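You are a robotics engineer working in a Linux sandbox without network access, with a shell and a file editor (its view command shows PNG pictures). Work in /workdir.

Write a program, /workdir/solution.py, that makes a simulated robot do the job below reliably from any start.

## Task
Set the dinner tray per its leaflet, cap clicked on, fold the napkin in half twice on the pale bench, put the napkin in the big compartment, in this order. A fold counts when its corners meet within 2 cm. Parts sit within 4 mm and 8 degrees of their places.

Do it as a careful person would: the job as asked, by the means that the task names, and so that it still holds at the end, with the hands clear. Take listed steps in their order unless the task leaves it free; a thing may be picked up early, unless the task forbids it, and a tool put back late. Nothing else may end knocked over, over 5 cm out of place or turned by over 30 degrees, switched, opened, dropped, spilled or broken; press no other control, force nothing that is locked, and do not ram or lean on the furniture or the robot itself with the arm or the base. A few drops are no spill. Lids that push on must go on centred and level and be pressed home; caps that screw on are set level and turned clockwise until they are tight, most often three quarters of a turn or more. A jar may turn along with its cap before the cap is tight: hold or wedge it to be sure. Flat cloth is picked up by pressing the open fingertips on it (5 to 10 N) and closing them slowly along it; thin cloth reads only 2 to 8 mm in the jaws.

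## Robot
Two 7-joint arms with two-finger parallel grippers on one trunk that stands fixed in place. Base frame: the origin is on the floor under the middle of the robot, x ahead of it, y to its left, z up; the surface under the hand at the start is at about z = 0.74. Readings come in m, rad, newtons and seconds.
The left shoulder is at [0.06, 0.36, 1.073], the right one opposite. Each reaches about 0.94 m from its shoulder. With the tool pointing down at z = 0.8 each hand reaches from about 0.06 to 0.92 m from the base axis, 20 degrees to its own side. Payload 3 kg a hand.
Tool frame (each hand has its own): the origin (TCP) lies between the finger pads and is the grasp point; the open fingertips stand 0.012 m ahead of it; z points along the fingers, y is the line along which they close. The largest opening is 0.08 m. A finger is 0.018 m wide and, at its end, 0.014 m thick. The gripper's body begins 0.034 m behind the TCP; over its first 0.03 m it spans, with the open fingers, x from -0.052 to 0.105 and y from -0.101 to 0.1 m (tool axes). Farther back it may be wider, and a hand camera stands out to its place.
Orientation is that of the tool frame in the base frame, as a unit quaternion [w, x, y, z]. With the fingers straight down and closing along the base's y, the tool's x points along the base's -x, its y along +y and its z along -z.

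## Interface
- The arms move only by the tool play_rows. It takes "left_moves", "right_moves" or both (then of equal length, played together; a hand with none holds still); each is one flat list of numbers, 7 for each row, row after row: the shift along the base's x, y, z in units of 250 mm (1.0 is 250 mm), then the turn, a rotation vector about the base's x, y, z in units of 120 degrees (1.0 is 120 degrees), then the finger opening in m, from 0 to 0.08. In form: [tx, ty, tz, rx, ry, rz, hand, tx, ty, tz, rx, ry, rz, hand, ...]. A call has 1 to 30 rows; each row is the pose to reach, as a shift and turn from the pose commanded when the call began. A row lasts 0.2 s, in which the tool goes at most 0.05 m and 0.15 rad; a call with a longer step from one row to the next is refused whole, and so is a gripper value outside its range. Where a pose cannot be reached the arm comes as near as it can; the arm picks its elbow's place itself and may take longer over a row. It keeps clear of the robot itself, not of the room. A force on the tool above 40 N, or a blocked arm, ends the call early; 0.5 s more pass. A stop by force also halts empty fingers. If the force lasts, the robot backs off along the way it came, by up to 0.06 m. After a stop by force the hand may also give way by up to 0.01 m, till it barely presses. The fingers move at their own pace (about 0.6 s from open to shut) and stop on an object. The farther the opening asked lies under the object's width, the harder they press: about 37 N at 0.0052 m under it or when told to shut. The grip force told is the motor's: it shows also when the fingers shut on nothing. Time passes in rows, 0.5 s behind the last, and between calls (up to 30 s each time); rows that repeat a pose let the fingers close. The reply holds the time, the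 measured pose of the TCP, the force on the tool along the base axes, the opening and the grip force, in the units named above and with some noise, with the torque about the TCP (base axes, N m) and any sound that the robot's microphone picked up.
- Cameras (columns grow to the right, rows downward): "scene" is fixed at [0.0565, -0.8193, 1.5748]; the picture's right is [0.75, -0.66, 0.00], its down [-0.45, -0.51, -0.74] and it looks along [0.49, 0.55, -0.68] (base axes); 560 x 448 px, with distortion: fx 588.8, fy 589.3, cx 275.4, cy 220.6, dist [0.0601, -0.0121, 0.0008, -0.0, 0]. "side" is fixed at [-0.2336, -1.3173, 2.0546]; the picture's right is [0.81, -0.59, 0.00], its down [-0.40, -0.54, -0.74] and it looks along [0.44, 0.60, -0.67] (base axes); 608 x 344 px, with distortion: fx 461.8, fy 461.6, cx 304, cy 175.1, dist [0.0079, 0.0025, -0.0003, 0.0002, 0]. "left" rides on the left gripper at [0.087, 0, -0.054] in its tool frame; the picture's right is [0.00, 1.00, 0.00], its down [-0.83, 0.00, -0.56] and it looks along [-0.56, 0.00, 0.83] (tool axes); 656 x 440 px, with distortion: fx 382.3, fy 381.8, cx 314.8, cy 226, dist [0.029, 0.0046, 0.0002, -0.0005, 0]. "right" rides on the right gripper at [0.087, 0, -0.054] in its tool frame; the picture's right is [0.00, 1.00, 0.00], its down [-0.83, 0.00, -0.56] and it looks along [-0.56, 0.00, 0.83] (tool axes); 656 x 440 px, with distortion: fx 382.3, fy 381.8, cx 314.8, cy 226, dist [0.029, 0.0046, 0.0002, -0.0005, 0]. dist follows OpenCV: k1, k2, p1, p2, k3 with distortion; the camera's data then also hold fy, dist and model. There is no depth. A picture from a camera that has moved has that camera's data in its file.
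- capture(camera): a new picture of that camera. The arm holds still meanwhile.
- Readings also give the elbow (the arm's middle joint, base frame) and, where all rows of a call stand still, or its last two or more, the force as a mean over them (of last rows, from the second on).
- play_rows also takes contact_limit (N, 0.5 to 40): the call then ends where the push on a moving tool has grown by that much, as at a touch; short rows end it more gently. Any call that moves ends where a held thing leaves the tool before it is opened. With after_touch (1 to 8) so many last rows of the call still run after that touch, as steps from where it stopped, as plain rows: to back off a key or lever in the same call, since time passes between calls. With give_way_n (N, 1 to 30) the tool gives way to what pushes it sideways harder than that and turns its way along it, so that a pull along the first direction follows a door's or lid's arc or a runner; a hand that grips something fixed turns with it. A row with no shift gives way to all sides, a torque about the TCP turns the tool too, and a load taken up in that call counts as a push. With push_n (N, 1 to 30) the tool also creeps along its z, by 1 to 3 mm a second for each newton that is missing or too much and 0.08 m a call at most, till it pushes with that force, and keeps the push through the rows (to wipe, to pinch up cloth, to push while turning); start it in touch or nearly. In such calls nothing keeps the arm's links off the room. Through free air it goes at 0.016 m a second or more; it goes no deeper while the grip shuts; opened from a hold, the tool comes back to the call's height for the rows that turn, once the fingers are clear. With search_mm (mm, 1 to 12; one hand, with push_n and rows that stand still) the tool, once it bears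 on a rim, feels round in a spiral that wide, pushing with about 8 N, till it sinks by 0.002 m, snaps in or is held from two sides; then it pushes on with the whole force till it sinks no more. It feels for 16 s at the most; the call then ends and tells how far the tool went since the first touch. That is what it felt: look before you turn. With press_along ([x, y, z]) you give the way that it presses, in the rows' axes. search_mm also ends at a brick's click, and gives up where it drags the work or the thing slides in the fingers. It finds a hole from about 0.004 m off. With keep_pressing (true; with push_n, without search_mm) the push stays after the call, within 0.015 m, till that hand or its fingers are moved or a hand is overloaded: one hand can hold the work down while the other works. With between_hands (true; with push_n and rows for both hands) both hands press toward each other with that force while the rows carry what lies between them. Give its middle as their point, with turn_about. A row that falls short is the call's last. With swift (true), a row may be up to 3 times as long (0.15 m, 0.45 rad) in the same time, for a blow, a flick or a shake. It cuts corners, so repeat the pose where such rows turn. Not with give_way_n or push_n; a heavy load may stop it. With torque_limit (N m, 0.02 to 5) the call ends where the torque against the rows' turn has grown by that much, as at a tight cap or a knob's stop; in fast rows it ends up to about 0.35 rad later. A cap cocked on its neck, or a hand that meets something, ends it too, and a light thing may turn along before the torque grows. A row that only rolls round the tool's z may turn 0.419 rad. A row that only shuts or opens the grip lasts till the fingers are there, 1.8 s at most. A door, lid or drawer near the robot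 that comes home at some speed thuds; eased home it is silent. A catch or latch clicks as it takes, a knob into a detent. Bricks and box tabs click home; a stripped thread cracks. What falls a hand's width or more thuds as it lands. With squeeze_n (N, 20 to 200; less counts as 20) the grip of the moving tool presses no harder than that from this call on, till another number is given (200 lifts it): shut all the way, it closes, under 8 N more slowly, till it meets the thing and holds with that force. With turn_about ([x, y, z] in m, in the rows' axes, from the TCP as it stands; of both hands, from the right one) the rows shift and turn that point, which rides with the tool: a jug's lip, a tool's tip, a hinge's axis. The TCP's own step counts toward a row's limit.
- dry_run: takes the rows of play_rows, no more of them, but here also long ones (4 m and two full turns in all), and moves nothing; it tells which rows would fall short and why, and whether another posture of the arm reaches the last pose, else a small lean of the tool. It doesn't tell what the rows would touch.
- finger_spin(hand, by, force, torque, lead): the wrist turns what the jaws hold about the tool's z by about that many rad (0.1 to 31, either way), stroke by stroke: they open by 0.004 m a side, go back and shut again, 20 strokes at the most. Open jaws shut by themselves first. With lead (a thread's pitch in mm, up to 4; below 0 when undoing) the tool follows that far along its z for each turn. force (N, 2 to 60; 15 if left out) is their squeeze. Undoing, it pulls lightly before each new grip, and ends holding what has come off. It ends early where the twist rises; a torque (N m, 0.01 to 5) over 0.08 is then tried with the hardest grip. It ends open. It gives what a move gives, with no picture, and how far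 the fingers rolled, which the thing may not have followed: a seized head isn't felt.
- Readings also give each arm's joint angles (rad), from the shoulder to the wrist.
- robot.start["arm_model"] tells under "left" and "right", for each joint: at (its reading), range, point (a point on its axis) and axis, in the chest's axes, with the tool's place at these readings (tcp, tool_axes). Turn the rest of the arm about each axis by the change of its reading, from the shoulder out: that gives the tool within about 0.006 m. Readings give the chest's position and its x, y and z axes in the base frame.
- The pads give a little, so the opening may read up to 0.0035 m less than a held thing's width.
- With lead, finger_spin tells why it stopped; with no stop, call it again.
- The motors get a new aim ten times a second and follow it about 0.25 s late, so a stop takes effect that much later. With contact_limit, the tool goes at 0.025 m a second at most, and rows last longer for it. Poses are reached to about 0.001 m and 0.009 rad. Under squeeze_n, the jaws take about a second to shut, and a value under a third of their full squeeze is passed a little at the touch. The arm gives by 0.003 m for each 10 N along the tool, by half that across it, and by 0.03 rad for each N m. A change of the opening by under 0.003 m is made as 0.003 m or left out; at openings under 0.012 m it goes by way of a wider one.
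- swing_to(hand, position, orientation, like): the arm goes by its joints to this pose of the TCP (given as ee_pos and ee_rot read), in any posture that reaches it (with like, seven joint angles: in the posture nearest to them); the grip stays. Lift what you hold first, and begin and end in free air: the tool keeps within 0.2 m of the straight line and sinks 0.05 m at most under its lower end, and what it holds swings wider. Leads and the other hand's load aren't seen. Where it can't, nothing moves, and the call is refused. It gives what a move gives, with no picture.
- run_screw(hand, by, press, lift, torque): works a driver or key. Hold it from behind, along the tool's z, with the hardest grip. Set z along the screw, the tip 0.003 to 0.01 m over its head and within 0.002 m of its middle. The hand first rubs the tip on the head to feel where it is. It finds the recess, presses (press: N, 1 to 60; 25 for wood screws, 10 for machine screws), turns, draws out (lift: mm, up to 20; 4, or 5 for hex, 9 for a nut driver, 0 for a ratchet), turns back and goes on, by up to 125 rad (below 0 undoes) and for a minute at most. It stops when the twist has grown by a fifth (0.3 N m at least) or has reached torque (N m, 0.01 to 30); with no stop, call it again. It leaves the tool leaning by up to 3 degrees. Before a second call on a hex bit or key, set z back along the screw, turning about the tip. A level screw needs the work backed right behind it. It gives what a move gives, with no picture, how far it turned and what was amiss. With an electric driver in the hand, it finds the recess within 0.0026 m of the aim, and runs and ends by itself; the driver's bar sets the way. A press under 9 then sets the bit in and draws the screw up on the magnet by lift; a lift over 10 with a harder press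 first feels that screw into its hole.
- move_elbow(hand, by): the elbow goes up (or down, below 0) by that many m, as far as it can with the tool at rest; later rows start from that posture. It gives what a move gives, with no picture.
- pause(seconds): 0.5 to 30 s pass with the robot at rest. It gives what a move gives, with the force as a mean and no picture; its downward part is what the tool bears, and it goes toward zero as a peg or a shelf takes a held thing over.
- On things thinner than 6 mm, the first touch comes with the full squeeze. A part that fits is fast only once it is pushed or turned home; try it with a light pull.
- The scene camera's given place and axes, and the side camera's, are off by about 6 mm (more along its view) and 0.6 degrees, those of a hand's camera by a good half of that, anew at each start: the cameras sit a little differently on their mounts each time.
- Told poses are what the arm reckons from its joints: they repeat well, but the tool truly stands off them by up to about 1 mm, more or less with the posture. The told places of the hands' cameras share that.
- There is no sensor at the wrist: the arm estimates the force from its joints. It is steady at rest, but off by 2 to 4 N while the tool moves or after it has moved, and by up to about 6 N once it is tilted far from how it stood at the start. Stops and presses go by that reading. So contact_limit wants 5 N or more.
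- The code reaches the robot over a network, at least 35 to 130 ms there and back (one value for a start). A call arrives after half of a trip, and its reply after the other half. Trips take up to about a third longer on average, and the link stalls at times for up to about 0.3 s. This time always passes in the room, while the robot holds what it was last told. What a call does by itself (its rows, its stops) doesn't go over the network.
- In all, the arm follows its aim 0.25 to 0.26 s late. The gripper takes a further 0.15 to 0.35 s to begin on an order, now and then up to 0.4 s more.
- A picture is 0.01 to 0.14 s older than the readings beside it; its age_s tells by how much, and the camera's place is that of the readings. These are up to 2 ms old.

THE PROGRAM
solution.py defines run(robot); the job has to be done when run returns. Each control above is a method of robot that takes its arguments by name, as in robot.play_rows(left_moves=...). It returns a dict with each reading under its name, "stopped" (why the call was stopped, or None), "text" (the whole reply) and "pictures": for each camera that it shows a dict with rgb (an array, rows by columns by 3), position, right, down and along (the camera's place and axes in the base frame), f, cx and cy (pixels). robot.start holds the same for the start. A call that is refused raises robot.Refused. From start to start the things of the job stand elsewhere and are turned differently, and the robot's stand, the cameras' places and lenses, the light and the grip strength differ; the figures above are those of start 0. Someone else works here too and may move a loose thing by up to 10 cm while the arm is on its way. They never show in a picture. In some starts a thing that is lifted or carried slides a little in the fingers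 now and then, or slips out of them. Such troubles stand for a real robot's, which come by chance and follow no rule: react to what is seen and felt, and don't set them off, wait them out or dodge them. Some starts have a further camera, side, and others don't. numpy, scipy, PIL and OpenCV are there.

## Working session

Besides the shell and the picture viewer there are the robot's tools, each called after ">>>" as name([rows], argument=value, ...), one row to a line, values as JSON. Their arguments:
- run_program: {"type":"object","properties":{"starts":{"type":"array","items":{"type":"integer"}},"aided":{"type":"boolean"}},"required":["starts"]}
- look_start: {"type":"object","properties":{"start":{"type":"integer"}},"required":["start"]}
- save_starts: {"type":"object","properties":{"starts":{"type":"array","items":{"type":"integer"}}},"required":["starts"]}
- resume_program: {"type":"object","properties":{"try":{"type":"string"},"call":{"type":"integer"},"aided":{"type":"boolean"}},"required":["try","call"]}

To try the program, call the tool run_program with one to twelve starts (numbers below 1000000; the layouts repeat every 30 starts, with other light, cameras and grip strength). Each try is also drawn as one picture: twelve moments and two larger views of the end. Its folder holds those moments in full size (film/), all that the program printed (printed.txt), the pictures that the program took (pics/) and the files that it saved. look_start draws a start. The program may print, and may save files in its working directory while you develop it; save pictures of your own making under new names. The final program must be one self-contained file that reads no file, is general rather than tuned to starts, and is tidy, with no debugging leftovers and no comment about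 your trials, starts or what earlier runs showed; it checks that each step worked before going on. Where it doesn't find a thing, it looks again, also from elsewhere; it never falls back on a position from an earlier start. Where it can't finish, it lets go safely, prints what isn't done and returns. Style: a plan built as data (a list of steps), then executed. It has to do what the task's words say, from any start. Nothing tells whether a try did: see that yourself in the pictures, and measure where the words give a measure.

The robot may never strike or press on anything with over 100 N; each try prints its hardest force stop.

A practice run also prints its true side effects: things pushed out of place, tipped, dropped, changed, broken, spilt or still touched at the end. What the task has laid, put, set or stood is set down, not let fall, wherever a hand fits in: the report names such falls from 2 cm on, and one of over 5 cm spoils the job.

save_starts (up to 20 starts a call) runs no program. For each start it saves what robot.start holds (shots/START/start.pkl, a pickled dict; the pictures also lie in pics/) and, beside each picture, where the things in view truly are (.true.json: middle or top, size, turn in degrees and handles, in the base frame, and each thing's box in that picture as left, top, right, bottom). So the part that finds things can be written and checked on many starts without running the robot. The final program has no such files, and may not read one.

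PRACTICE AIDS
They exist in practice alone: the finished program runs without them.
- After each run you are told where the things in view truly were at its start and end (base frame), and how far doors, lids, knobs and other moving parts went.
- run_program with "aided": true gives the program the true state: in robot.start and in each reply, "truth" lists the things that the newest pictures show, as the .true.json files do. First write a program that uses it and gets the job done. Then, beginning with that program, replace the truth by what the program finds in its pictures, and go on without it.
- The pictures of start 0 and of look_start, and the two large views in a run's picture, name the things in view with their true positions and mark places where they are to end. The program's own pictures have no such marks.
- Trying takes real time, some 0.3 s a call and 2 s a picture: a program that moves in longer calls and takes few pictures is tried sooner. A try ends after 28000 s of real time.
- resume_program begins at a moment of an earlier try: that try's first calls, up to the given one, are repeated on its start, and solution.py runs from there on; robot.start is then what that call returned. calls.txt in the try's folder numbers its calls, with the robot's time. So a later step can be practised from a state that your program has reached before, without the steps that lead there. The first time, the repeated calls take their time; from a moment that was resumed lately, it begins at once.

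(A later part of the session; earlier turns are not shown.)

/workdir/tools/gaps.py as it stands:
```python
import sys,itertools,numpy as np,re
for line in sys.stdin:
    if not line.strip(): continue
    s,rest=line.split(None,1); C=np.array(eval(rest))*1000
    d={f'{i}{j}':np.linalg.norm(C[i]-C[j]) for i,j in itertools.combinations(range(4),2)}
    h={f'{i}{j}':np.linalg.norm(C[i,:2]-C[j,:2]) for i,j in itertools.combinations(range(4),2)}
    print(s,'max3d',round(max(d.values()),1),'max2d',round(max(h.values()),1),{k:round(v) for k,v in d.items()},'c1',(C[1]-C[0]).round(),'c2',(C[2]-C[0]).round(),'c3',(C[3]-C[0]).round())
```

>>> run_program(starts=[348,349,350,351,352,353,354,355,356,357], aided=false)

```text
start 348: the program ran to its end; ended at 723 s after 282 calls; force stops 0; side effects: none; picture: runs/124_start348/film.png
truly, at the start (base frame, m): tea cup middle [0.45, 0.169, 0.78], turned -96.0 degrees; dipping dish middle [0.442, 0.087, 0.757], turned -96.0 degrees; vinegar flask middle [0.434, 0.011, 0.779], turned -96.0 degrees; tea cup lid middle [0.524, 0.121, 0.758], turned -96.0 degrees; walnut chopstick middle [0.354, 0.098, 0.759], turned -96.0 degrees; walnut chopstick middle [0.388, 0.095, 0.759], turned -96.0 degrees; flask cap middle [0.515, 0.031, 0.754], turned -96.0 degrees; napkin middle [0.672, 0.265, 0.757], its own corners [[0.613, 0.327, 0.741], [0.594, 0.187, 0.741], [0.751, 0.199, 0.741], [0.734, 0.344, 0.741]], 25% lying open; pale bench top [0.696, -0.25, 0.74], turned -90.0 degrees; big compartment top [0.576, -0.525, 0.745], turned -90.0 degrees; dinner tray leaflet middle [0.81, -0.287, 0.873], turned -89.0 degrees; bamboo peg middle [0.597, 0.525, 0.791], turned -90.0 degrees; bamboo peg middle [0.553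, 0.525, 0.791], turned -90.0 degrees; bamboo peg middle [0.509, 0.525, 0.791], turned -90.0 degrees; chopstick cup middle [0.686, 0.548, 0.79], turned -90.0 degrees; grey prep tray middle [0.445, 0.089, 0.748], turned -96.0 degrees
truly, at the end (base frame, m): tea cup middle [0.427, -0.451, 0.781], turned -96.0 degrees; dipping dish middle [0.429, -0.526, 0.758], turned -132.0 degrees; vinegar flask middle [0.427, -0.602, 0.78], turned -95.0 degrees; tea cup lid middle [0.427, -0.451, 0.825], turned -96.0 degrees; walnut chopstick middle [0.367, -0.525, 0.757], turned -90.0 degrees; walnut chopstick middle [0.378, -0.526, 0.757], turned -90.0 degrees; flask cap middle [0.427, -0.602, 0.816], turned -156.0 degrees; napkin middle [0.575, -0.521, 0.749], its own corners [[0.498, -0.438, 0.75], [0.507, -0.439, 0.746], [0.503, -0.449, 0.756], [0.498, -0.444, 0.755]], 27% lying open; pale bench top [0.696, -0.25, 0.74], turned -90.0 degrees; big compartment top [0.576, -0.525, 0.745], turned -90.0 degrees; dinner tray middle [0.521, -0.525, 0.748], turned -90.0 degrees; bamboo peg middle [0.465, 0.525, 0.791], turned -90.0 degrees; dinner tray leaflet middle [0.81, -0.287, 0.873], turned -89.0 degrees; bamboo peg middle [0.465, 0.57, 0.791], turned -90.0 degrees; bamboo peg middle [0.509, 0.57, 0.791], turned -90.0 degrees; bamboo peg middle [0.553, 0.57, 0.791], turned -90.0 degrees
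The job is done.

start 349: the program ran to its end; ended at 803 s after 314 calls; force stops 1, the hardest at 40 N; side effects: none; picture: runs/124_start349/film.png
truly, at the start (base frame, m): tea cup middle [0.458, 0.182, 0.78], turned -92.0 degrees; dipping dish middle [0.455, 0.1, 0.757], turned -92.0 degrees; vinegar flask middle [0.452, 0.024, 0.779], turned -92.0 degrees; tea cup lid middle [0.534, 0.139, 0.758], turned -92.0 degrees; walnut chopstick middle [0.366, 0.105, 0.759], turned -92.0 degrees; walnut chopstick middle [0.4, 0.104, 0.759], turned -92.0 degrees; flask cap middle [0.531, 0.049, 0.754], turned -92.0 degrees; napkin middle [0.672, 0.264, 0.757], its own corners [[0.613, 0.327, 0.741], [0.594, 0.187, 0.741], [0.751, 0.198, 0.741], [0.734, 0.344, 0.741]], 25% lying open; pale bench top [0.696, -0.25, 0.74], turned -90.0 degrees; big compartment top [0.576, -0.525, 0.745], turned -90.0 degrees; grey prep tray middle [0.458, 0.102, 0.748], turned -92.0 degrees; bamboo peg middle [0.509, 0.525, 0.791], turned -90.0 degrees; bamboo peg middle [0.465, 0.525, 0.791], turned -90.0 degrees; bamboo peg middle [0.553, 0.525, 0.791], turned -90.0 degrees; bamboo peg middle [0.597, 0.525, 0.791], turned -90.0 degrees; dinner tray middle [0.521, -0.525, 0.748], turned -90.0 degrees
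truly, at the end (base frame, m): tea cup middle [0.43, -0.45, 0.781], turned -93.0 degrees; dipping dish middle [0.43, -0.525, 0.758], turned -129.0 degrees; vinegar flask middle [0.429, -0.601, 0.78], turned -95.0 degrees; tea cup lid middle [0.431, -0.45, 0.825], turned -92.0 degrees; walnut chopstick middle [0.37, -0.524, 0.757], turned -90.0 degrees; walnut chopstick middle [0.381, -0.525, 0.757], turned -90.0 degrees; flask cap middle [0.429, -0.601, 0.816], turned -165.0 degrees; napkin middle [0.57, -0.526, 0.752], its own corners [[0.48, -0.465, 0.749], [0.489, -0.462, 0.746], [0.494, -0.456, 0.751], [0.488, -0.453, 0.752]], 24% lying open; pale bench top [0.696, -0.25, 0.74], turned -90.0 degrees; big compartment top [0.577, -0.525, 0.745], turned -90.0 degrees; dinner tray middle [0.522, -0.525, 0.748], turned -90.0 degrees; bamboo peg middle [0.465, 0.525, 0.791], turned -90.0 degrees; bamboo peg middle [0.509, 0.525, 0.791], turned -90.0 degrees; bamboo peg middle [0.465, 0.57, 0.791], turned -90.0 degrees; bamboo peg middle [0.553, 0.525, 0.791], turned -90.0 degrees; bamboo peg middle [0.509, 0.57, 0.791], turned -90.0 degrees
The job is done.

start 350: the program ran to its end; ended at 663 s after 260 calls; force stops 0; side effects: none; picture: runs/124_start350/film.png
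truly, at the start (base frame, m): tea cup middle [0.495, 0.222, 0.78], turned -86.0 degrees; dipping dish middle [0.5, 0.14, 0.757], turned -86.0 degrees; vinegar flask middle [0.505, 0.064, 0.779], turned -86.0 degrees; tea cup lid middle [0.576, 0.187, 0.758], turned -86.0 degrees; walnut chopstick middle [0.411, 0.137, 0.759], turned -86.0 degrees; walnut chopstick middle [0.445, 0.139, 0.759], turned -86.0 degrees; flask cap middle [0.581, 0.097, 0.754], turned -86.0 degrees; napkin middle [0.722, 0.315, 0.757], its own corners [[0.663, 0.377, 0.741], [0.644, 0.237, 0.741], [0.801, 0.249, 0.741], [0.784, 0.394, 0.741]], 25% lying open; pale bench top [0.746, -0.2, 0.74], turned -90.0 degrees; big compartment top [0.626, -0.475, 0.745], turned -90.0 degrees; grey prep tray middle [0.503, 0.142, 0.748], turned -86.0 degrees; dinner tray leaflet middle [0.927, -0.195, 0.873], turned -108.0 degrees; bamboo peg middle [0.559, 0.575, 0.791], turned -90.0 degrees; bamboo peg middle [0.515, 0.575, 0.791], turned -90.0 degrees; dinner tray middle [0.571, -0.475, 0.748], turned -90.0 degrees; bamboo peg middle [0.603, 0.575, 0.791], turned -90.0 degrees
truly, at the end (base frame, m): tea cup middle [0.478, -0.4, 0.781], turned -86.0 degrees; dipping dish middle [0.479, -0.477, 0.758], turned -47.0 degrees; vinegar flask middle [0.48, -0.552, 0.78], turned -85.0 degrees; tea cup lid middle [0.478, -0.4, 0.825], turned -86.0 degrees; walnut chopstick middle [0.418, -0.476, 0.757], turned -90.0 degrees; walnut chopstick middle [0.43, -0.475, 0.757], turned -90.0 degrees; flask cap middle [0.48, -0.552, 0.816], turned -25.0 degrees; napkin middle [0.625, -0.479, 0.749], its own corners [[0.548, -0.394, 0.75], [0.552, -0.398, 0.748], [0.546, -0.421, 0.756], [0.545, -0.409, 0.753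]], 27% lying open; pale bench top [0.746, -0.2, 0.74], turned -90.0 degrees; big compartment top [0.626, -0.475, 0.745], turned -90.0 degrees; dinner tray middle [0.571, -0.476, 0.748], turned -90.0 degrees; bamboo peg middle [0.515, 0.575, 0.791], turned -90.0 degrees; bamboo peg middle [0.559, 0.575, 0.791], turned -90.0 degrees; bamboo peg middle [0.515, 0.62, 0.791], turned -90.0 degrees; bamboo peg middle [0.603, 0.575, 0.791], turned -90.0 degrees; bamboo peg middle [0.559, 0.62, 0.791], turned -90.0 degrees
The job is done.

start 351: the program ran to its end; ended at 1178 s after 426 calls; force stops 0; side effects: none; picture: runs/124_start351/film.png
truly, at the start (base frame, m): tea cup middle [0.455, 0.18, 0.78], turned -96.0 degrees; dipping dish middle [0.447, 0.098, 0.757], turned -96.0 degrees; vinegar flask middle [0.438, 0.023, 0.779], turned -96.0 degrees; tea cup lid middle [0.529, 0.131, 0.758], turned -96.0 degrees; walnut chopstick middle [0.358, 0.11, 0.759], turned -96.0 degrees; walnut chopstick middle [0.392, 0.106, 0.759], turned -96.0 degrees; flask cap middle [0.519, 0.042, 0.754], turned -96.0 degrees; napkin middle [0.672, 0.264, 0.757], its own corners [[0.613, 0.327, 0.741], [0.594, 0.187, 0.741], [0.751, 0.198, 0.741], [0.734, 0.344, 0.741]], 25% lying open; pale bench top [0.696, -0.25, 0.74], turned -90.0 degrees; big compartment top [0.576, -0.525, 0.745], turned -90.0 degrees; dinner tray leaflet middle [0.814, -0.276, 0.873], turned -89.0 degrees; bamboo peg middle [0.597, 0.525, 0.791], turned -90.0 degrees; bamboo peg middle [0.553, 0.525, 0.791], turned -90.0 degrees; grey prep tray middle [0.45, 0.1, 0.748], turned -96.0 degrees; bamboo peg middle [0.509, 0.525, 0.791], turned -90.0 degrees; chopstick cup middle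 [0.686, 0.548, 0.79], turned -90.0 degrees
truly, at the end (base frame, m): tea cup middle [0.43, -0.449, 0.781], turned 163.0 degrees; dipping dish middle [0.429, -0.525, 0.758], turned -159.0 degrees; vinegar flask middle [0.429, -0.6, 0.78], turned -79.0 degrees; tea cup lid middle [0.429, -0.449, 0.825], turned -97.0 degrees; walnut chopstick middle [0.368, -0.525, 0.757], turned -90.0 degrees; walnut chopstick middle [0.381, -0.525, 0.757], turned -90.0 degrees; flask cap middle [0.429, -0.6, 0.816], turned -156.0 degrees; napkin middle [0.574, -0.527, 0.749], its own corners [[0.49, -0.455, 0.747], [0.499, -0.456, 0.746], [0.501, -0.453, 0.755], [0.493, -0.451, 0.753]], 26% lying open; pale bench top [0.696, -0.25, 0.74], turned -90.0 degrees; big compartment top [0.576, -0.525, 0.745], turned -90.0 degrees; dinner tray middle [0.521, -0.525, 0.748], turned -90.0 degrees; bamboo peg middle [0.465, 0.525, 0.791], turned -90.0 degrees; bamboo peg middle [0.509, 0.525, 0.791], turned -90.0 degrees; bamboo peg middle [0.465, 0.57, 0.791], turned -90.0 degrees; bamboo peg middle [0.553, 0.525, 0.791], turned -90.0 degrees; dinner tray leaflet middle [0.814, -0.276, 0.873], turned -89.0 degrees
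stand the dipping dish in its well: stopped in row 4 (right hand): the held thing left the tool; the commanded pose is now the measured one
click the cap on the flask: the flask cap does not show from close by
click the cap on the flask: the flask cap does not show from close by
click the cap on the flask: the flask cap does not show from close by
The job is done.

start 352: the program ran to its end; ended at 765 s after 306 calls; force stops 0; side effects: none; picture: runs/124_start352/film.png
truly, at the start (base frame, m): tea cup middle [0.436, 0.185, 0.78], turned -90.0 degrees; dipping dish middle [0.435, 0.103, 0.757], turned -90.0 degrees; vinegar flask middle [0.434, 0.027, 0.779], turned -90.0 degrees; tea cup lid middle [0.513, 0.144, 0.758], turned -90.0 degrees; walnut chopstick middle [0.346, 0.105, 0.759], turned -90.0 degrees; walnut chopstick middle [0.38, 0.105, 0.759], turned -90.0 degrees; flask cap middle [0.513, 0.054, 0.754], turned -90.0 degrees; napkin middle [0.672, 0.265, 0.757], its own corners [[0.613, 0.327, 0.741], [0.594, 0.187, 0.741], [0.751, 0.199, 0.741], [0.734, 0.344, 0.741]], 25% lying open; pale bench top [0.696, -0.25, 0.74], turned -90.0 degrees; big compartment top [0.576, -0.525, 0.745], turned -90.0 degrees; bamboo peg middle [0.597, 0.525, 0.791], turned -90.0 degrees; bamboo peg middle [0.553, 0.525, 0.791], turned -90.0 degrees; bamboo peg middle [0.509, 0.525, 0.791], turned -90.0 degrees; bamboo peg middle [0.465, 0.525, 0.791], turned -90.0 degrees; bamboo peg middle [0.597, 0.57, 0.791], turned -90.0 degrees; dinner tray leaflet middle [0.881, -0.319, 0.873], turned -82.0 degrees
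truly, at the end (base frame, m): tea cup middle [0.427, -0.45, 0.781], turned -92.0 degrees; dipping dish middle [0.429, -0.526, 0.758], turned -50.0 degrees; vinegar flask middle [0.43, -0.602, 0.78], turned -90.0 degrees; tea cup lid middle [0.427, -0.45, 0.825], turned -95.0 degrees; walnut chopstick middle [0.369, -0.525, 0.757], turned -90.0 degrees; walnut chopstick middle [0.38, -0.526, 0.757], turned -90.0 degrees; flask cap middle [0.43, -0.602, 0.816], turned -23.0 degrees; napkin middle [0.578, -0.526, 0.749], its own corners [[0.496, -0.447, 0.749], [0.504, -0.447, 0.749], [0.511, -0.453, 0.758], [0.505, -0.448, 0.758]], 26% lying open; pale bench top [0.696, -0.25, 0.74], turned -90.0 degrees; big compartment top [0.577, -0.525, 0.745], turned -90.0 degrees; dinner tray middle [0.522, -0.526, 0.748], turned -90.0 degrees; bamboo peg middle [0.465, 0.525, 0.791], turned -90.0 degrees; bamboo peg middle [0.509, 0.525, 0.791], turned -90.0 degrees; bamboo peg middle [0.465, 0.57, 0.791], turned -90.0 degrees; bamboo peg middle [0.553, 0.525, 0.791], turned -90.0 degrees; bamboo peg middle [0.509, 0.57, 0.791], turned -90.0 degrees
put the lid on the cup: the tea cup lid does not go into its seat
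The job is done.

start 353: the program ran to its end; ended at 715 s after 277 calls; force stops 0; side effects: none; picture: runs/124_start353/film.png
truly, at the start (base frame, m): tea cup middle [0.437, 0.182, 0.78], turned -88.0 degrees; dipping dish middle [0.44, 0.1, 0.757], turned -88.0 degrees; vinegar flask middle [0.442, 0.024, 0.779], turned -88.0 degrees; tea cup lid middle [0.516, 0.144, 0.758], turned -88.0 degrees; walnut chopstick middle [0.351, 0.099, 0.759], turned -88.0 degrees; walnut chopstick middle [0.385, 0.1, 0.759], turned -88.0 degrees; flask cap middle [0.519, 0.054, 0.754], turned -88.0 degrees; napkin middle [0.672, 0.265, 0.757], its own corners [[0.613, 0.327, 0.741], [0.594, 0.187, 0.741], [0.751, 0.199, 0.741], [0.734, 0.344, 0.741]], 25% lying open; pale bench top [0.696, -0.25, 0.74], turned -90.0 degrees; big compartment top [0.576, -0.525, 0.745], turned -90.0 degrees; grey prep tray middle [0.443, 0.102, 0.748], turned -88.0 degrees; dinner tray leaflet middle [0.871, -0.22, 0.873], turned -102.0 degrees; bamboo peg middle [0.509, 0.525, 0.791], turned -90.0 degrees; bamboo peg middle [0.553, 0.525, 0.791], turned -90.0 degrees; bamboo peg middle [0.465, 0.525, 0.791], turned -90.0 degrees; bamboo peg middle [0.597, 0.525, 0.791], turned -90.0 degrees
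truly, at the end (base frame, m): tea cup middle [0.428, -0.451, 0.781], turned -88.0 degrees; dipping dish middle [0.429, -0.525, 0.758], turned -53.0 degrees; vinegar flask middle [0.43, -0.6, 0.78], turned -89.0 degrees; tea cup lid middle [0.428, -0.452, 0.825], turned -80.0 degrees; walnut chopstick middle [0.367, -0.525, 0.757], turned -90.0 degrees; walnut chopstick middle [0.379, -0.525, 0.757], turned -90.0 degrees; flask cap middle [0.43, -0.6, 0.816], turned -76.0 degrees; napkin middle [0.577, -0.53, 0.749], its own corners [[0.499, -0.451, 0.746], [0.504, -0.455, 0.746], [0.506, -0.453, 0.758], [0.503, -0.453, 0.748]], 26% lying open; pale bench top [0.696, -0.25, 0.74], turned -90.0 degrees; big compartment top [0.576, -0.525, 0.745], turned -90.0 degrees; dinner tray middle [0.521, -0.525, 0.748], turned -90.0 degrees; bamboo peg middle [0.465, 0.525, 0.791], turned -90.0 degrees; bamboo peg middle [0.509, 0.525, 0.791], turned -90.0 degrees; bamboo peg middle [0.465, 0.57, 0.791], turned -90.0 degrees; bamboo peg middle [0.553, 0.525, 0.791], turned -90.0 degrees; bamboo peg middle [0.509, 0.57, 0.791], turned -90.0 degrees
click the cap on the flask: stopped in row 20 (right hand): the held thing left the tool; the commanded pose is now the measured one
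The job is done.

start 354: the program ran to its end; ended at 687 s after 263 calls; force stops 0; side effects: none; picture: runs/124_start354/film.png
truly, at the start (base frame, m): tea cup middle [0.443, 0.166, 0.78], turned -86.0 degrees; dipping dish middle [0.449, 0.085, 0.757], turned -86.0 degrees; vinegar flask middle [0.455, 0.009, 0.779], turned -86.0 degrees; tea cup lid middle [0.524, 0.132, 0.758], turned -86.0 degrees; walnut chopstick middle [0.36, 0.08, 0.759], turned -86.0 degrees; walnut chopstick middle [0.394, 0.083, 0.759], turned -86.0 degrees; flask cap middle [0.531, 0.043, 0.754], turned -86.0 degrees; napkin middle [0.672, 0.264, 0.757], its own corners [[0.613, 0.327, 0.741], [0.594, 0.187, 0.741], [0.751, 0.198, 0.741], [0.734, 0.344, 0.741]], 25% lying open; pale bench top [0.696, -0.25, 0.74], turned -90.0 degrees; big compartment top [0.576, -0.525, 0.745], turned -90.0 degrees; grey prep tray middle [0.452, 0.087, 0.748], turned -86.0 degrees; bamboo peg middle [0.597, 0.525, 0.791], turned -90.0 degrees; dinner tray middle [0.521, -0.525, 0.748], turned -90.0 degrees; bamboo peg middle [0.553, 0.525, 0.791], turned -90.0 degrees; bamboo peg middle [0.509, 0.525, 0.791], turned -90.0 degrees; chopstick cup middle [0.686, 0.548, 0.79], turned -90.0 degrees
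truly, at the end (base frame, m): tea cup middle [0.428, -0.451, 0.781], turned -86.0 degrees; dipping dish middle [0.429, -0.525, 0.758], turned -50.0 degrees; vinegar flask middle [0.429, -0.601, 0.78], turned -85.0 degrees; tea cup lid middle [0.428, -0.451, 0.825], turned -85.0 degrees; walnut chopstick middle [0.367, -0.526, 0.757], turned -90.0 degrees; walnut chopstick middle [0.379, -0.526, 0.757], turned -90.0 degrees; flask cap middle [0.429, -0.601, 0.816], turned -24.0 degrees; napkin middle [0.579, -0.524, 0.749], its own corners [[0.519, -0.434, 0.746], [0.518, -0.443, 0.746], [0.509, -0.448, 0.753], [0.506, -0.439, 0.749]], 27% lying open; pale bench top [0.696, -0.25, 0.74], turned -90.0 degrees; big compartment top [0.576, -0.525, 0.745], turned -90.0 degrees; dinner tray middle [0.521, -0.525, 0.748], turned -90.0 degrees; bamboo peg middle [0.465, 0.525, 0.791], turned -90.0 degrees; bamboo peg middle [0.509, 0.525, 0.791], turned -90.0 degrees; bamboo peg middle [0.465, 0.57, 0.791], turned -90.0 degrees; bamboo peg middle [0.553, 0.525, 0.791], turned -90.0 degrees; bamboo peg middle [0.509, 0.57, 0.791], turned -90.0 degrees
The job is done.

start 355: the program ran to its end; ended at 688 s after 277 calls; force stops 0; side effects: none; picture: runs/124_start355/film.png
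truly, at the start (base frame, m): tea cup middle [0.455, 0.18, 0.78], turned -90.0 degrees; dipping dish middle [0.455, 0.098, 0.757], turned -90.0 degrees; vinegar flask middle [0.455, 0.022, 0.779], turned -90.0 degrees; tea cup lid middle [0.533, 0.14, 0.758], turned -90.0 degrees; walnut chopstick middle [0.366, 0.1, 0.759], turned -90.0 degrees; walnut chopstick middle [0.4, 0.1, 0.759], turned -90.0 degrees; flask cap middle [0.533, 0.05, 0.754], turned -90.0 degrees; napkin middle [0.672, 0.265, 0.757], its own corners [[0.613, 0.327, 0.741], [0.594, 0.187, 0.741], [0.751, 0.199, 0.741], [0.734, 0.344, 0.741]], 25% lying open; pale bench top [0.696, -0.25, 0.74], turned -90.0 degrees; big compartment top [0.576, -0.525, 0.745], turned -90.0 degrees; bamboo peg middle [0.553, 0.525, 0.791], turned -90.0 degrees; bamboo peg middle [0.597, 0.525, 0.791], turned -90.0 degrees; bamboo peg middle [0.509, 0.525, 0.791], turned -90.0 degrees; dinner tray leaflet middle [0.85, -0.202, 0.873], turned -101.0 degrees; bamboo peg middle [0.465, 0.525, 0.791], turned -90.0 degrees; dinner tray middle [0.521, -0.525, 0.748], turned -90.0 degrees
truly, at the end (base frame, m): tea cup middle [0.427, -0.451, 0.781], turned -89.0 degrees; dipping dish middle [0.428, -0.525, 0.758], turned -49.0 degrees; vinegar flask middle [0.429, -0.601, 0.78], turned -89.0 degrees; tea cup lid middle [0.427, -0.451, 0.825], turned -90.0 degrees; walnut chopstick middle [0.365, -0.525, 0.757], turned -90.0 degrees; walnut chopstick middle [0.377, -0.525, 0.757], turned -90.0 degrees; flask cap middle [0.429, -0.601, 0.816], turned -21.0 degrees; napkin middle [0.572, -0.528, 0.752], its own corners [[0.491, -0.458, 0.747], [0.497, -0.463, 0.746], [0.497, -0.457, 0.753], [0.492, -0.451, 0.754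]], 25% lying open; pale bench top [0.696, -0.25, 0.74], turned -90.0 degrees; big compartment top [0.576, -0.525, 0.745], turned -90.0 degrees; dinner tray middle [0.521, -0.525, 0.748], turned -90.0 degrees; bamboo peg middle [0.465, 0.525, 0.791], turned -90.0 degrees; bamboo peg middle [0.509, 0.525, 0.791], turned -90.0 degrees; bamboo peg middle [0.465, 0.57, 0.791], turned -90.0 degrees; bamboo peg middle [0.553, 0.525, 0.791], turned -90.0 degrees; bamboo peg middle [0.509, 0.57, 0.791], turned -90.0 degrees
The job is done.

start 356: the program ran to its end; ended at 845 s after 344 calls; force stops 0; side effects: none; picture: runs/124_start356/film.png
truly, at the start (base frame, m): tea cup middle [0.45, 0.179, 0.78], turned -92.0 degrees; dipping dish middle [0.448, 0.097, 0.757], turned -92.0 degrees; vinegar flask middle [0.446, 0.021, 0.779], turned -92.0 degrees; tea cup lid middle [0.527, 0.137, 0.758], turned -92.0 degrees; walnut chopstick middle [0.359, 0.101, 0.759], turned -92.0 degrees; walnut chopstick middle [0.393, 0.1, 0.759], turned -92.0 degrees; flask cap middle [0.524, 0.047, 0.754], turned -92.0 degrees; napkin middle [0.672, 0.264, 0.757], its own corners [[0.613, 0.327, 0.741], [0.594, 0.187, 0.741], [0.751, 0.198, 0.741], [0.734, 0.344, 0.741]], 25% lying open; pale bench top [0.696, -0.25, 0.74], turned -90.0 degrees; big compartment top [0.576, -0.525, 0.745], turned -90.0 degrees; bamboo peg middle [0.597, 0.525, 0.791], turned -90.0 degrees; bamboo peg middle [0.553, 0.525, 0.791], turned -90.0 degrees; bamboo peg middle [0.509, 0.525, 0.791], turned -90.0 degrees; bamboo peg middle [0.465, 0.525, 0.791], turned -90.0 degrees; chopstick cup middle [0.686, 0.548, 0.79], turned -90.0 degrees; bamboo peg middle [0.597,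 0.57, 0.791], turned -90.0 degrees
truly, at the end (base frame, m): tea cup middle [0.427, -0.45, 0.781], turned -91.0 degrees; dipping dish middle [0.427, -0.524, 0.758], turned -45.0 degrees; vinegar flask middle [0.429, -0.599, 0.78], turned -76.0 degrees; tea cup lid middle [0.427, -0.45, 0.825], turned -92.0 degrees; walnut chopstick middle [0.378, -0.523, 0.757], turned -90.0 degrees; walnut chopstick middle [0.367, -0.523, 0.757], turned -90.0 degrees; flask cap middle [0.429, -0.599, 0.816], turned -13.0 degrees; napkin middle [0.578, -0.525, 0.75], its own corners [[0.505, -0.439, 0.752], [0.51, -0.441, 0.746], [0.506, -0.453, 0.755], [0.506, -0.448, 0.755]], 26% lying open; pale bench top [0.696, -0.25, 0.74], turned -90.0 degrees; big compartment top [0.576, -0.525, 0.745], turned -90.0 degrees; dinner tray middle [0.521, -0.525, 0.748], turned -90.0 degrees; dinner tray leaflet middle [0.828, -0.367, 0.873], turned -95.0 degrees; bamboo peg middle [0.465, 0.525, 0.791], turned -90.0 degrees; bamboo peg middle [0.509, 0.525, 0.791], turned -90.0 degrees; bamboo peg middle [0.465, 0.57, 0.791], turned -90.0 degrees; bamboo peg middle [0.553, 0.525, 0.791], turned -90.0 degrees
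stand the vinegar flask in its well: stopped in row 6 (right hand): the held thing left the tool; the commanded pose is now the measured one
lay the second chopstick in the slot: stopped in row 14 (right hand): the held thing left the tool; the commanded pose is now the measured one
The job is done.

start 357: the program ran to its end; ended at 713 s after 283 calls; force stops 0; side effects: none; picture: runs/124_start357/film.png
truly, at the start (base frame, m): tea cup middle [0.429, 0.186, 0.78], turned -89.0 degrees; dipping dish middle [0.43, 0.104, 0.757], turned -89.0 degrees; vinegar flask middle [0.431, 0.028, 0.779], turned -89.0 degrees; tea cup lid middle [0.508, 0.146, 0.758], turned -89.0 degrees; walnut chopstick middle [0.341, 0.105, 0.759], turned -89.0 degrees; walnut chopstick middle [0.375, 0.105, 0.759], turned -89.0 degrees; flask cap middle [0.508, 0.056, 0.754], turned -89.0 degrees; napkin middle [0.672, 0.265, 0.757], its own corners [[0.613, 0.327, 0.741], [0.594, 0.187, 0.741], [0.751, 0.199, 0.741], [0.734, 0.344, 0.741]], 25% lying open; pale bench top [0.696, -0.25, 0.74], turned -90.0 degrees; big compartment top [0.576, -0.525, 0.745], turned -90.0 degrees; bamboo peg middle [0.597, 0.525, 0.791], turned -90.0 degrees; bamboo peg middle [0.553, 0.525, 0.791], turned -90.0 degrees; bamboo peg middle [0.509, 0.525, 0.791], turned -90.0 degrees; bamboo peg middle [0.597, 0.57, 0.791], turned -90.0 degrees; bamboo peg middle [0.465, 0.525, 0.791], turned -90.0 degrees; chopstick cup middle [0.686, 0.548, 0.79], turned -90.0 degrees
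truly, at the end (base frame, m): tea cup middle [0.428, -0.451, 0.781], turned -89.0 degrees; dipping dish middle [0.429, -0.525, 0.758], turned -48.0 degrees; vinegar flask middle [0.428, -0.6, 0.78], turned -90.0 degrees; tea cup lid middle [0.428, -0.451, 0.825], turned -93.0 degrees; walnut chopstick middle [0.367, -0.524, 0.757], turned -90.0 degrees; walnut chopstick middle [0.378, -0.525, 0.757], turned -90.0 degrees; flask cap middle [0.428, -0.6, 0.816], turned -24.0 degrees; napkin middle [0.574, -0.535, 0.75], its own corners [[0.486, -0.463, 0.747], [0.493, -0.468, 0.746], [0.496, -0.467, 0.754], [0.492, -0.467, 0.756]], 25% lying open; pale bench top [0.696, -0.25, 0.74], turned -90.0 degrees; big compartment top [0.576, -0.525, 0.745], turned -90.0 degrees; dinner tray middle [0.521, -0.525, 0.748], turned -90.0 degrees; bamboo peg middle [0.465, 0.525, 0.791], turned -90.0 degrees; bamboo peg middle [0.509, 0.525, 0.791], turned -90.0 degrees; bamboo peg middle [0.465, 0.57, 0.791], turned -90.0 degrees; bamboo peg middle [0.553, 0.525, 0.791], turned -90.0 degrees; bamboo peg middle [0.509, 0.57, 0.791], turned -90.0 degrees
put the lid on the cup: the fingers missed the tea cup lid
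The job is done.
```

```bash
cd /workdir; cp solution.py dev/clean_124.py; python3 tools/gaps.py <<'E'
348 [[0.498, -0.438, 0.75], [0.507, -0.439, 0.746], [0.503, -0.449, 0.756], [0.498, -0.444, 0.755]]
349 [[0.48, -0.465, 0.749], [0.489, -0.462, 0.746], [0.494, -0.456, 0.751], [0.488, -0.453, 0.752]]
350 [[0.548, -0.394, 0.75], [0.552, -0.398, 0.748], [0.546, -0.421, 0.756], [0.545, -0.409, 0.753]]
351 [[0.49, -0.455, 0.747], [0.499, -0.456, 0.746], [0.501, -0.453, 0.755], [0.493, -0.451, 0.753]]
352 [[0.496, -0.447, 0.749], [0.504, -0.447, 0.749], [0.511, -0.453, 0.758], [0.505, -0.448, 0.758]]
353 [[0.499, -0.451, 0.746], [0.504, -0.455, 0.746], [0.506, -0.453, 0.758], [0.503, -0.453, 0.748]]
354 [[0.519, -0.434, 0.746], [0.518, -0.443, 0.746], [0.509, -0.448, 0.753], [0.506, -0.439, 0.749]]
355 [[0.491, -0.458, 0.747], [0.497, -0.463, 0.746], [0.497, -0.457, 0.753], [0.492, -0.451, 0.754]]
356 [[0.505, -0.439, 0.752], [0.51, -0.441, 0.746], [0.506, -0.453, 0.755], [0.506, -0.448, 0.755]]
357 [[0.486, -0.463, 0.747], [0.493, -0.468, 0.746], [0.496, -0.467, 0.754], [0.492, -0.467, 0.756]]
E
grep -n -i "stop" runs/124_start349/calls.txt | head -5; grep -n "open(\|pickle\|truth" solution.py | head
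```

```text
348 max3d 14.7 max2d 12.1 {'01': 10, '02': 13, '03': 8, '12': 15, '13': 14, '23': 7} c1 [ 9. -1. -4.] c2 [  5. -11.   6.] c3 [ 0. -6.  5.]
349 max3d 16.8 max2d 16.6 {'01': 10, '02': 17, '03': 15, '12': 9, '13': 11, '23': 7} c1 [ 9.  3. -3.] c2 [14.  9.  2.] c3 [ 8. 12.  3.]
350 max3d 27.7 max2d 27.1 {'01': 6, '02': 28, '03': 16, '12': 25, '13': 14, '23': 12} c1 [ 4. -4. -2.] c2 [ -2. -27.   6.] c3 [ -3. -15.   3.]
351 max3d 13.7 max2d 11.2 {'01': 9, '02': 14, '03': 8, '12': 10, '13': 10, '23': 8} c1 [ 9. -1. -1.] c2 [11.  2.  8.] c3 [3. 4. 6.]
352 max3d 18.5 max2d 16.2 {'01': 8, '02': 18, '03': 13, '12': 13, '13': 9, '23': 8} c1 [8. 0. 0.] c2 [15. -6.  9.] c3 [ 9. -1.  9.]
353 max3d 14.0 max2d 7.3 {'01': 6, '02': 14, '03': 5, '12': 12, '13': 3, '23': 10} c1 [ 5. -4.  0.] c2 [ 7. -2. 12.] c3 [ 4. -2.  2.]
354 max3d 18.6 max2d 17.2 {'01': 9, '02': 19, '03': 14, '12': 12, '13': 13, '23': 10} c1 [-1. -9.  0.] c2 [-10. -14.   7.] c3 [-13.  -5.   3.]
355 max3d 15.3 max2d 13.0 {'01': 8, '02': 9, '03': 10, '12': 9, '13': 15, '23': 8} c1 [ 6. -5. -1.] c2 [6. 1. 6.] c3 [1. 7. 7.]
356 max3d 15.5 max2d 14.0 {'01': 8, '02': 14, '03': 10, '12': 16, '13': 12, '23': 5} c1 [ 5. -2. -6.] c2 [  1. -14.   3.] c3 [ 1. -9.  3.]
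357 max3d 12.8 max2d 10.8 {'01': 9, '02': 13, '03': 12, '12': 9, '13': 10, '23': 4} c1 [ 7. -5. -1.] c2 [10. -4.  7.] c3 [ 6. -4.  9.]
```

View /workdir/runs/124_start350/film.png

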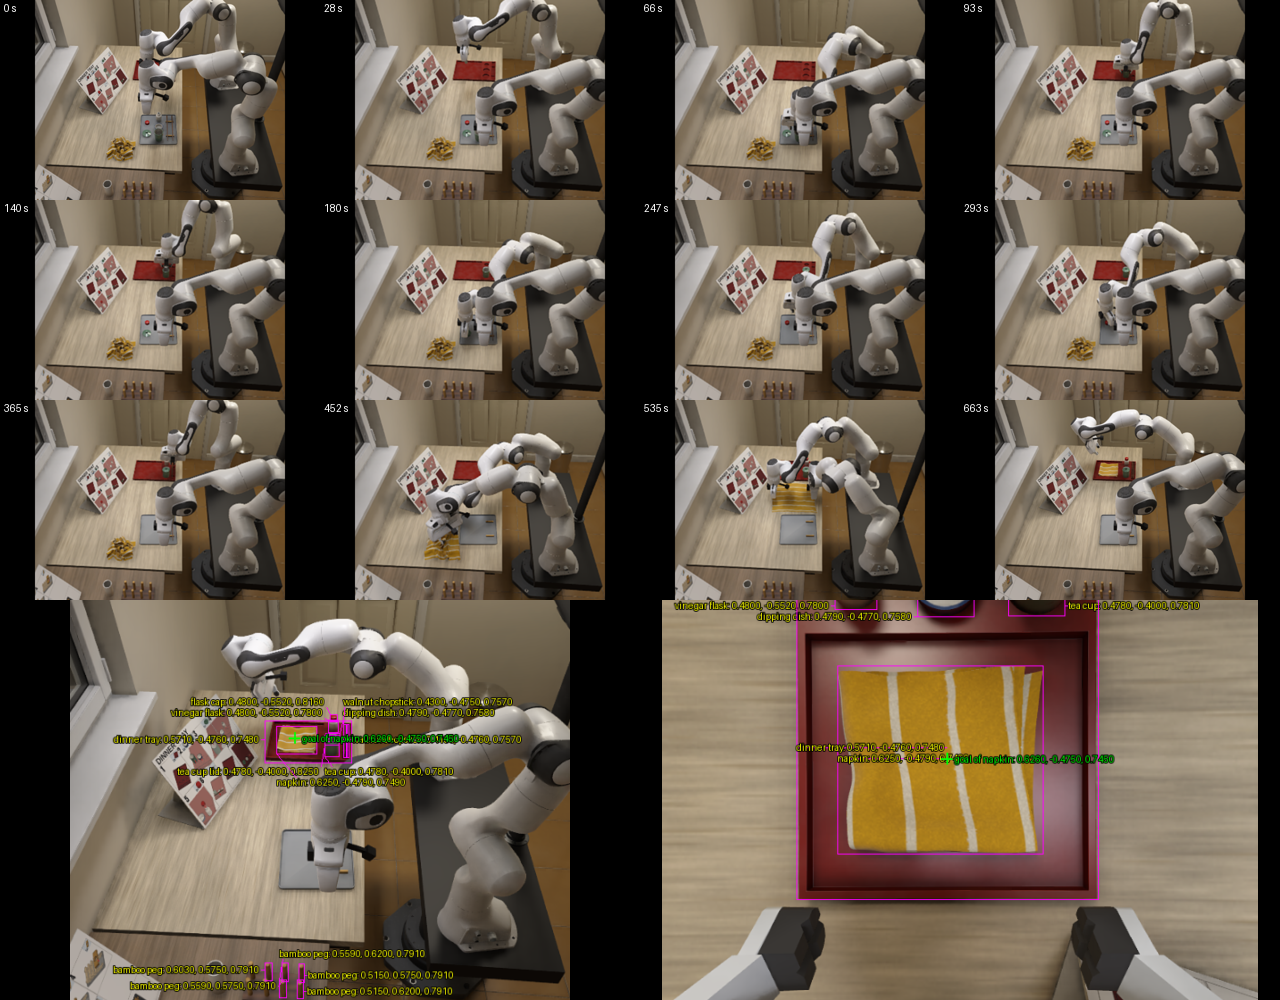

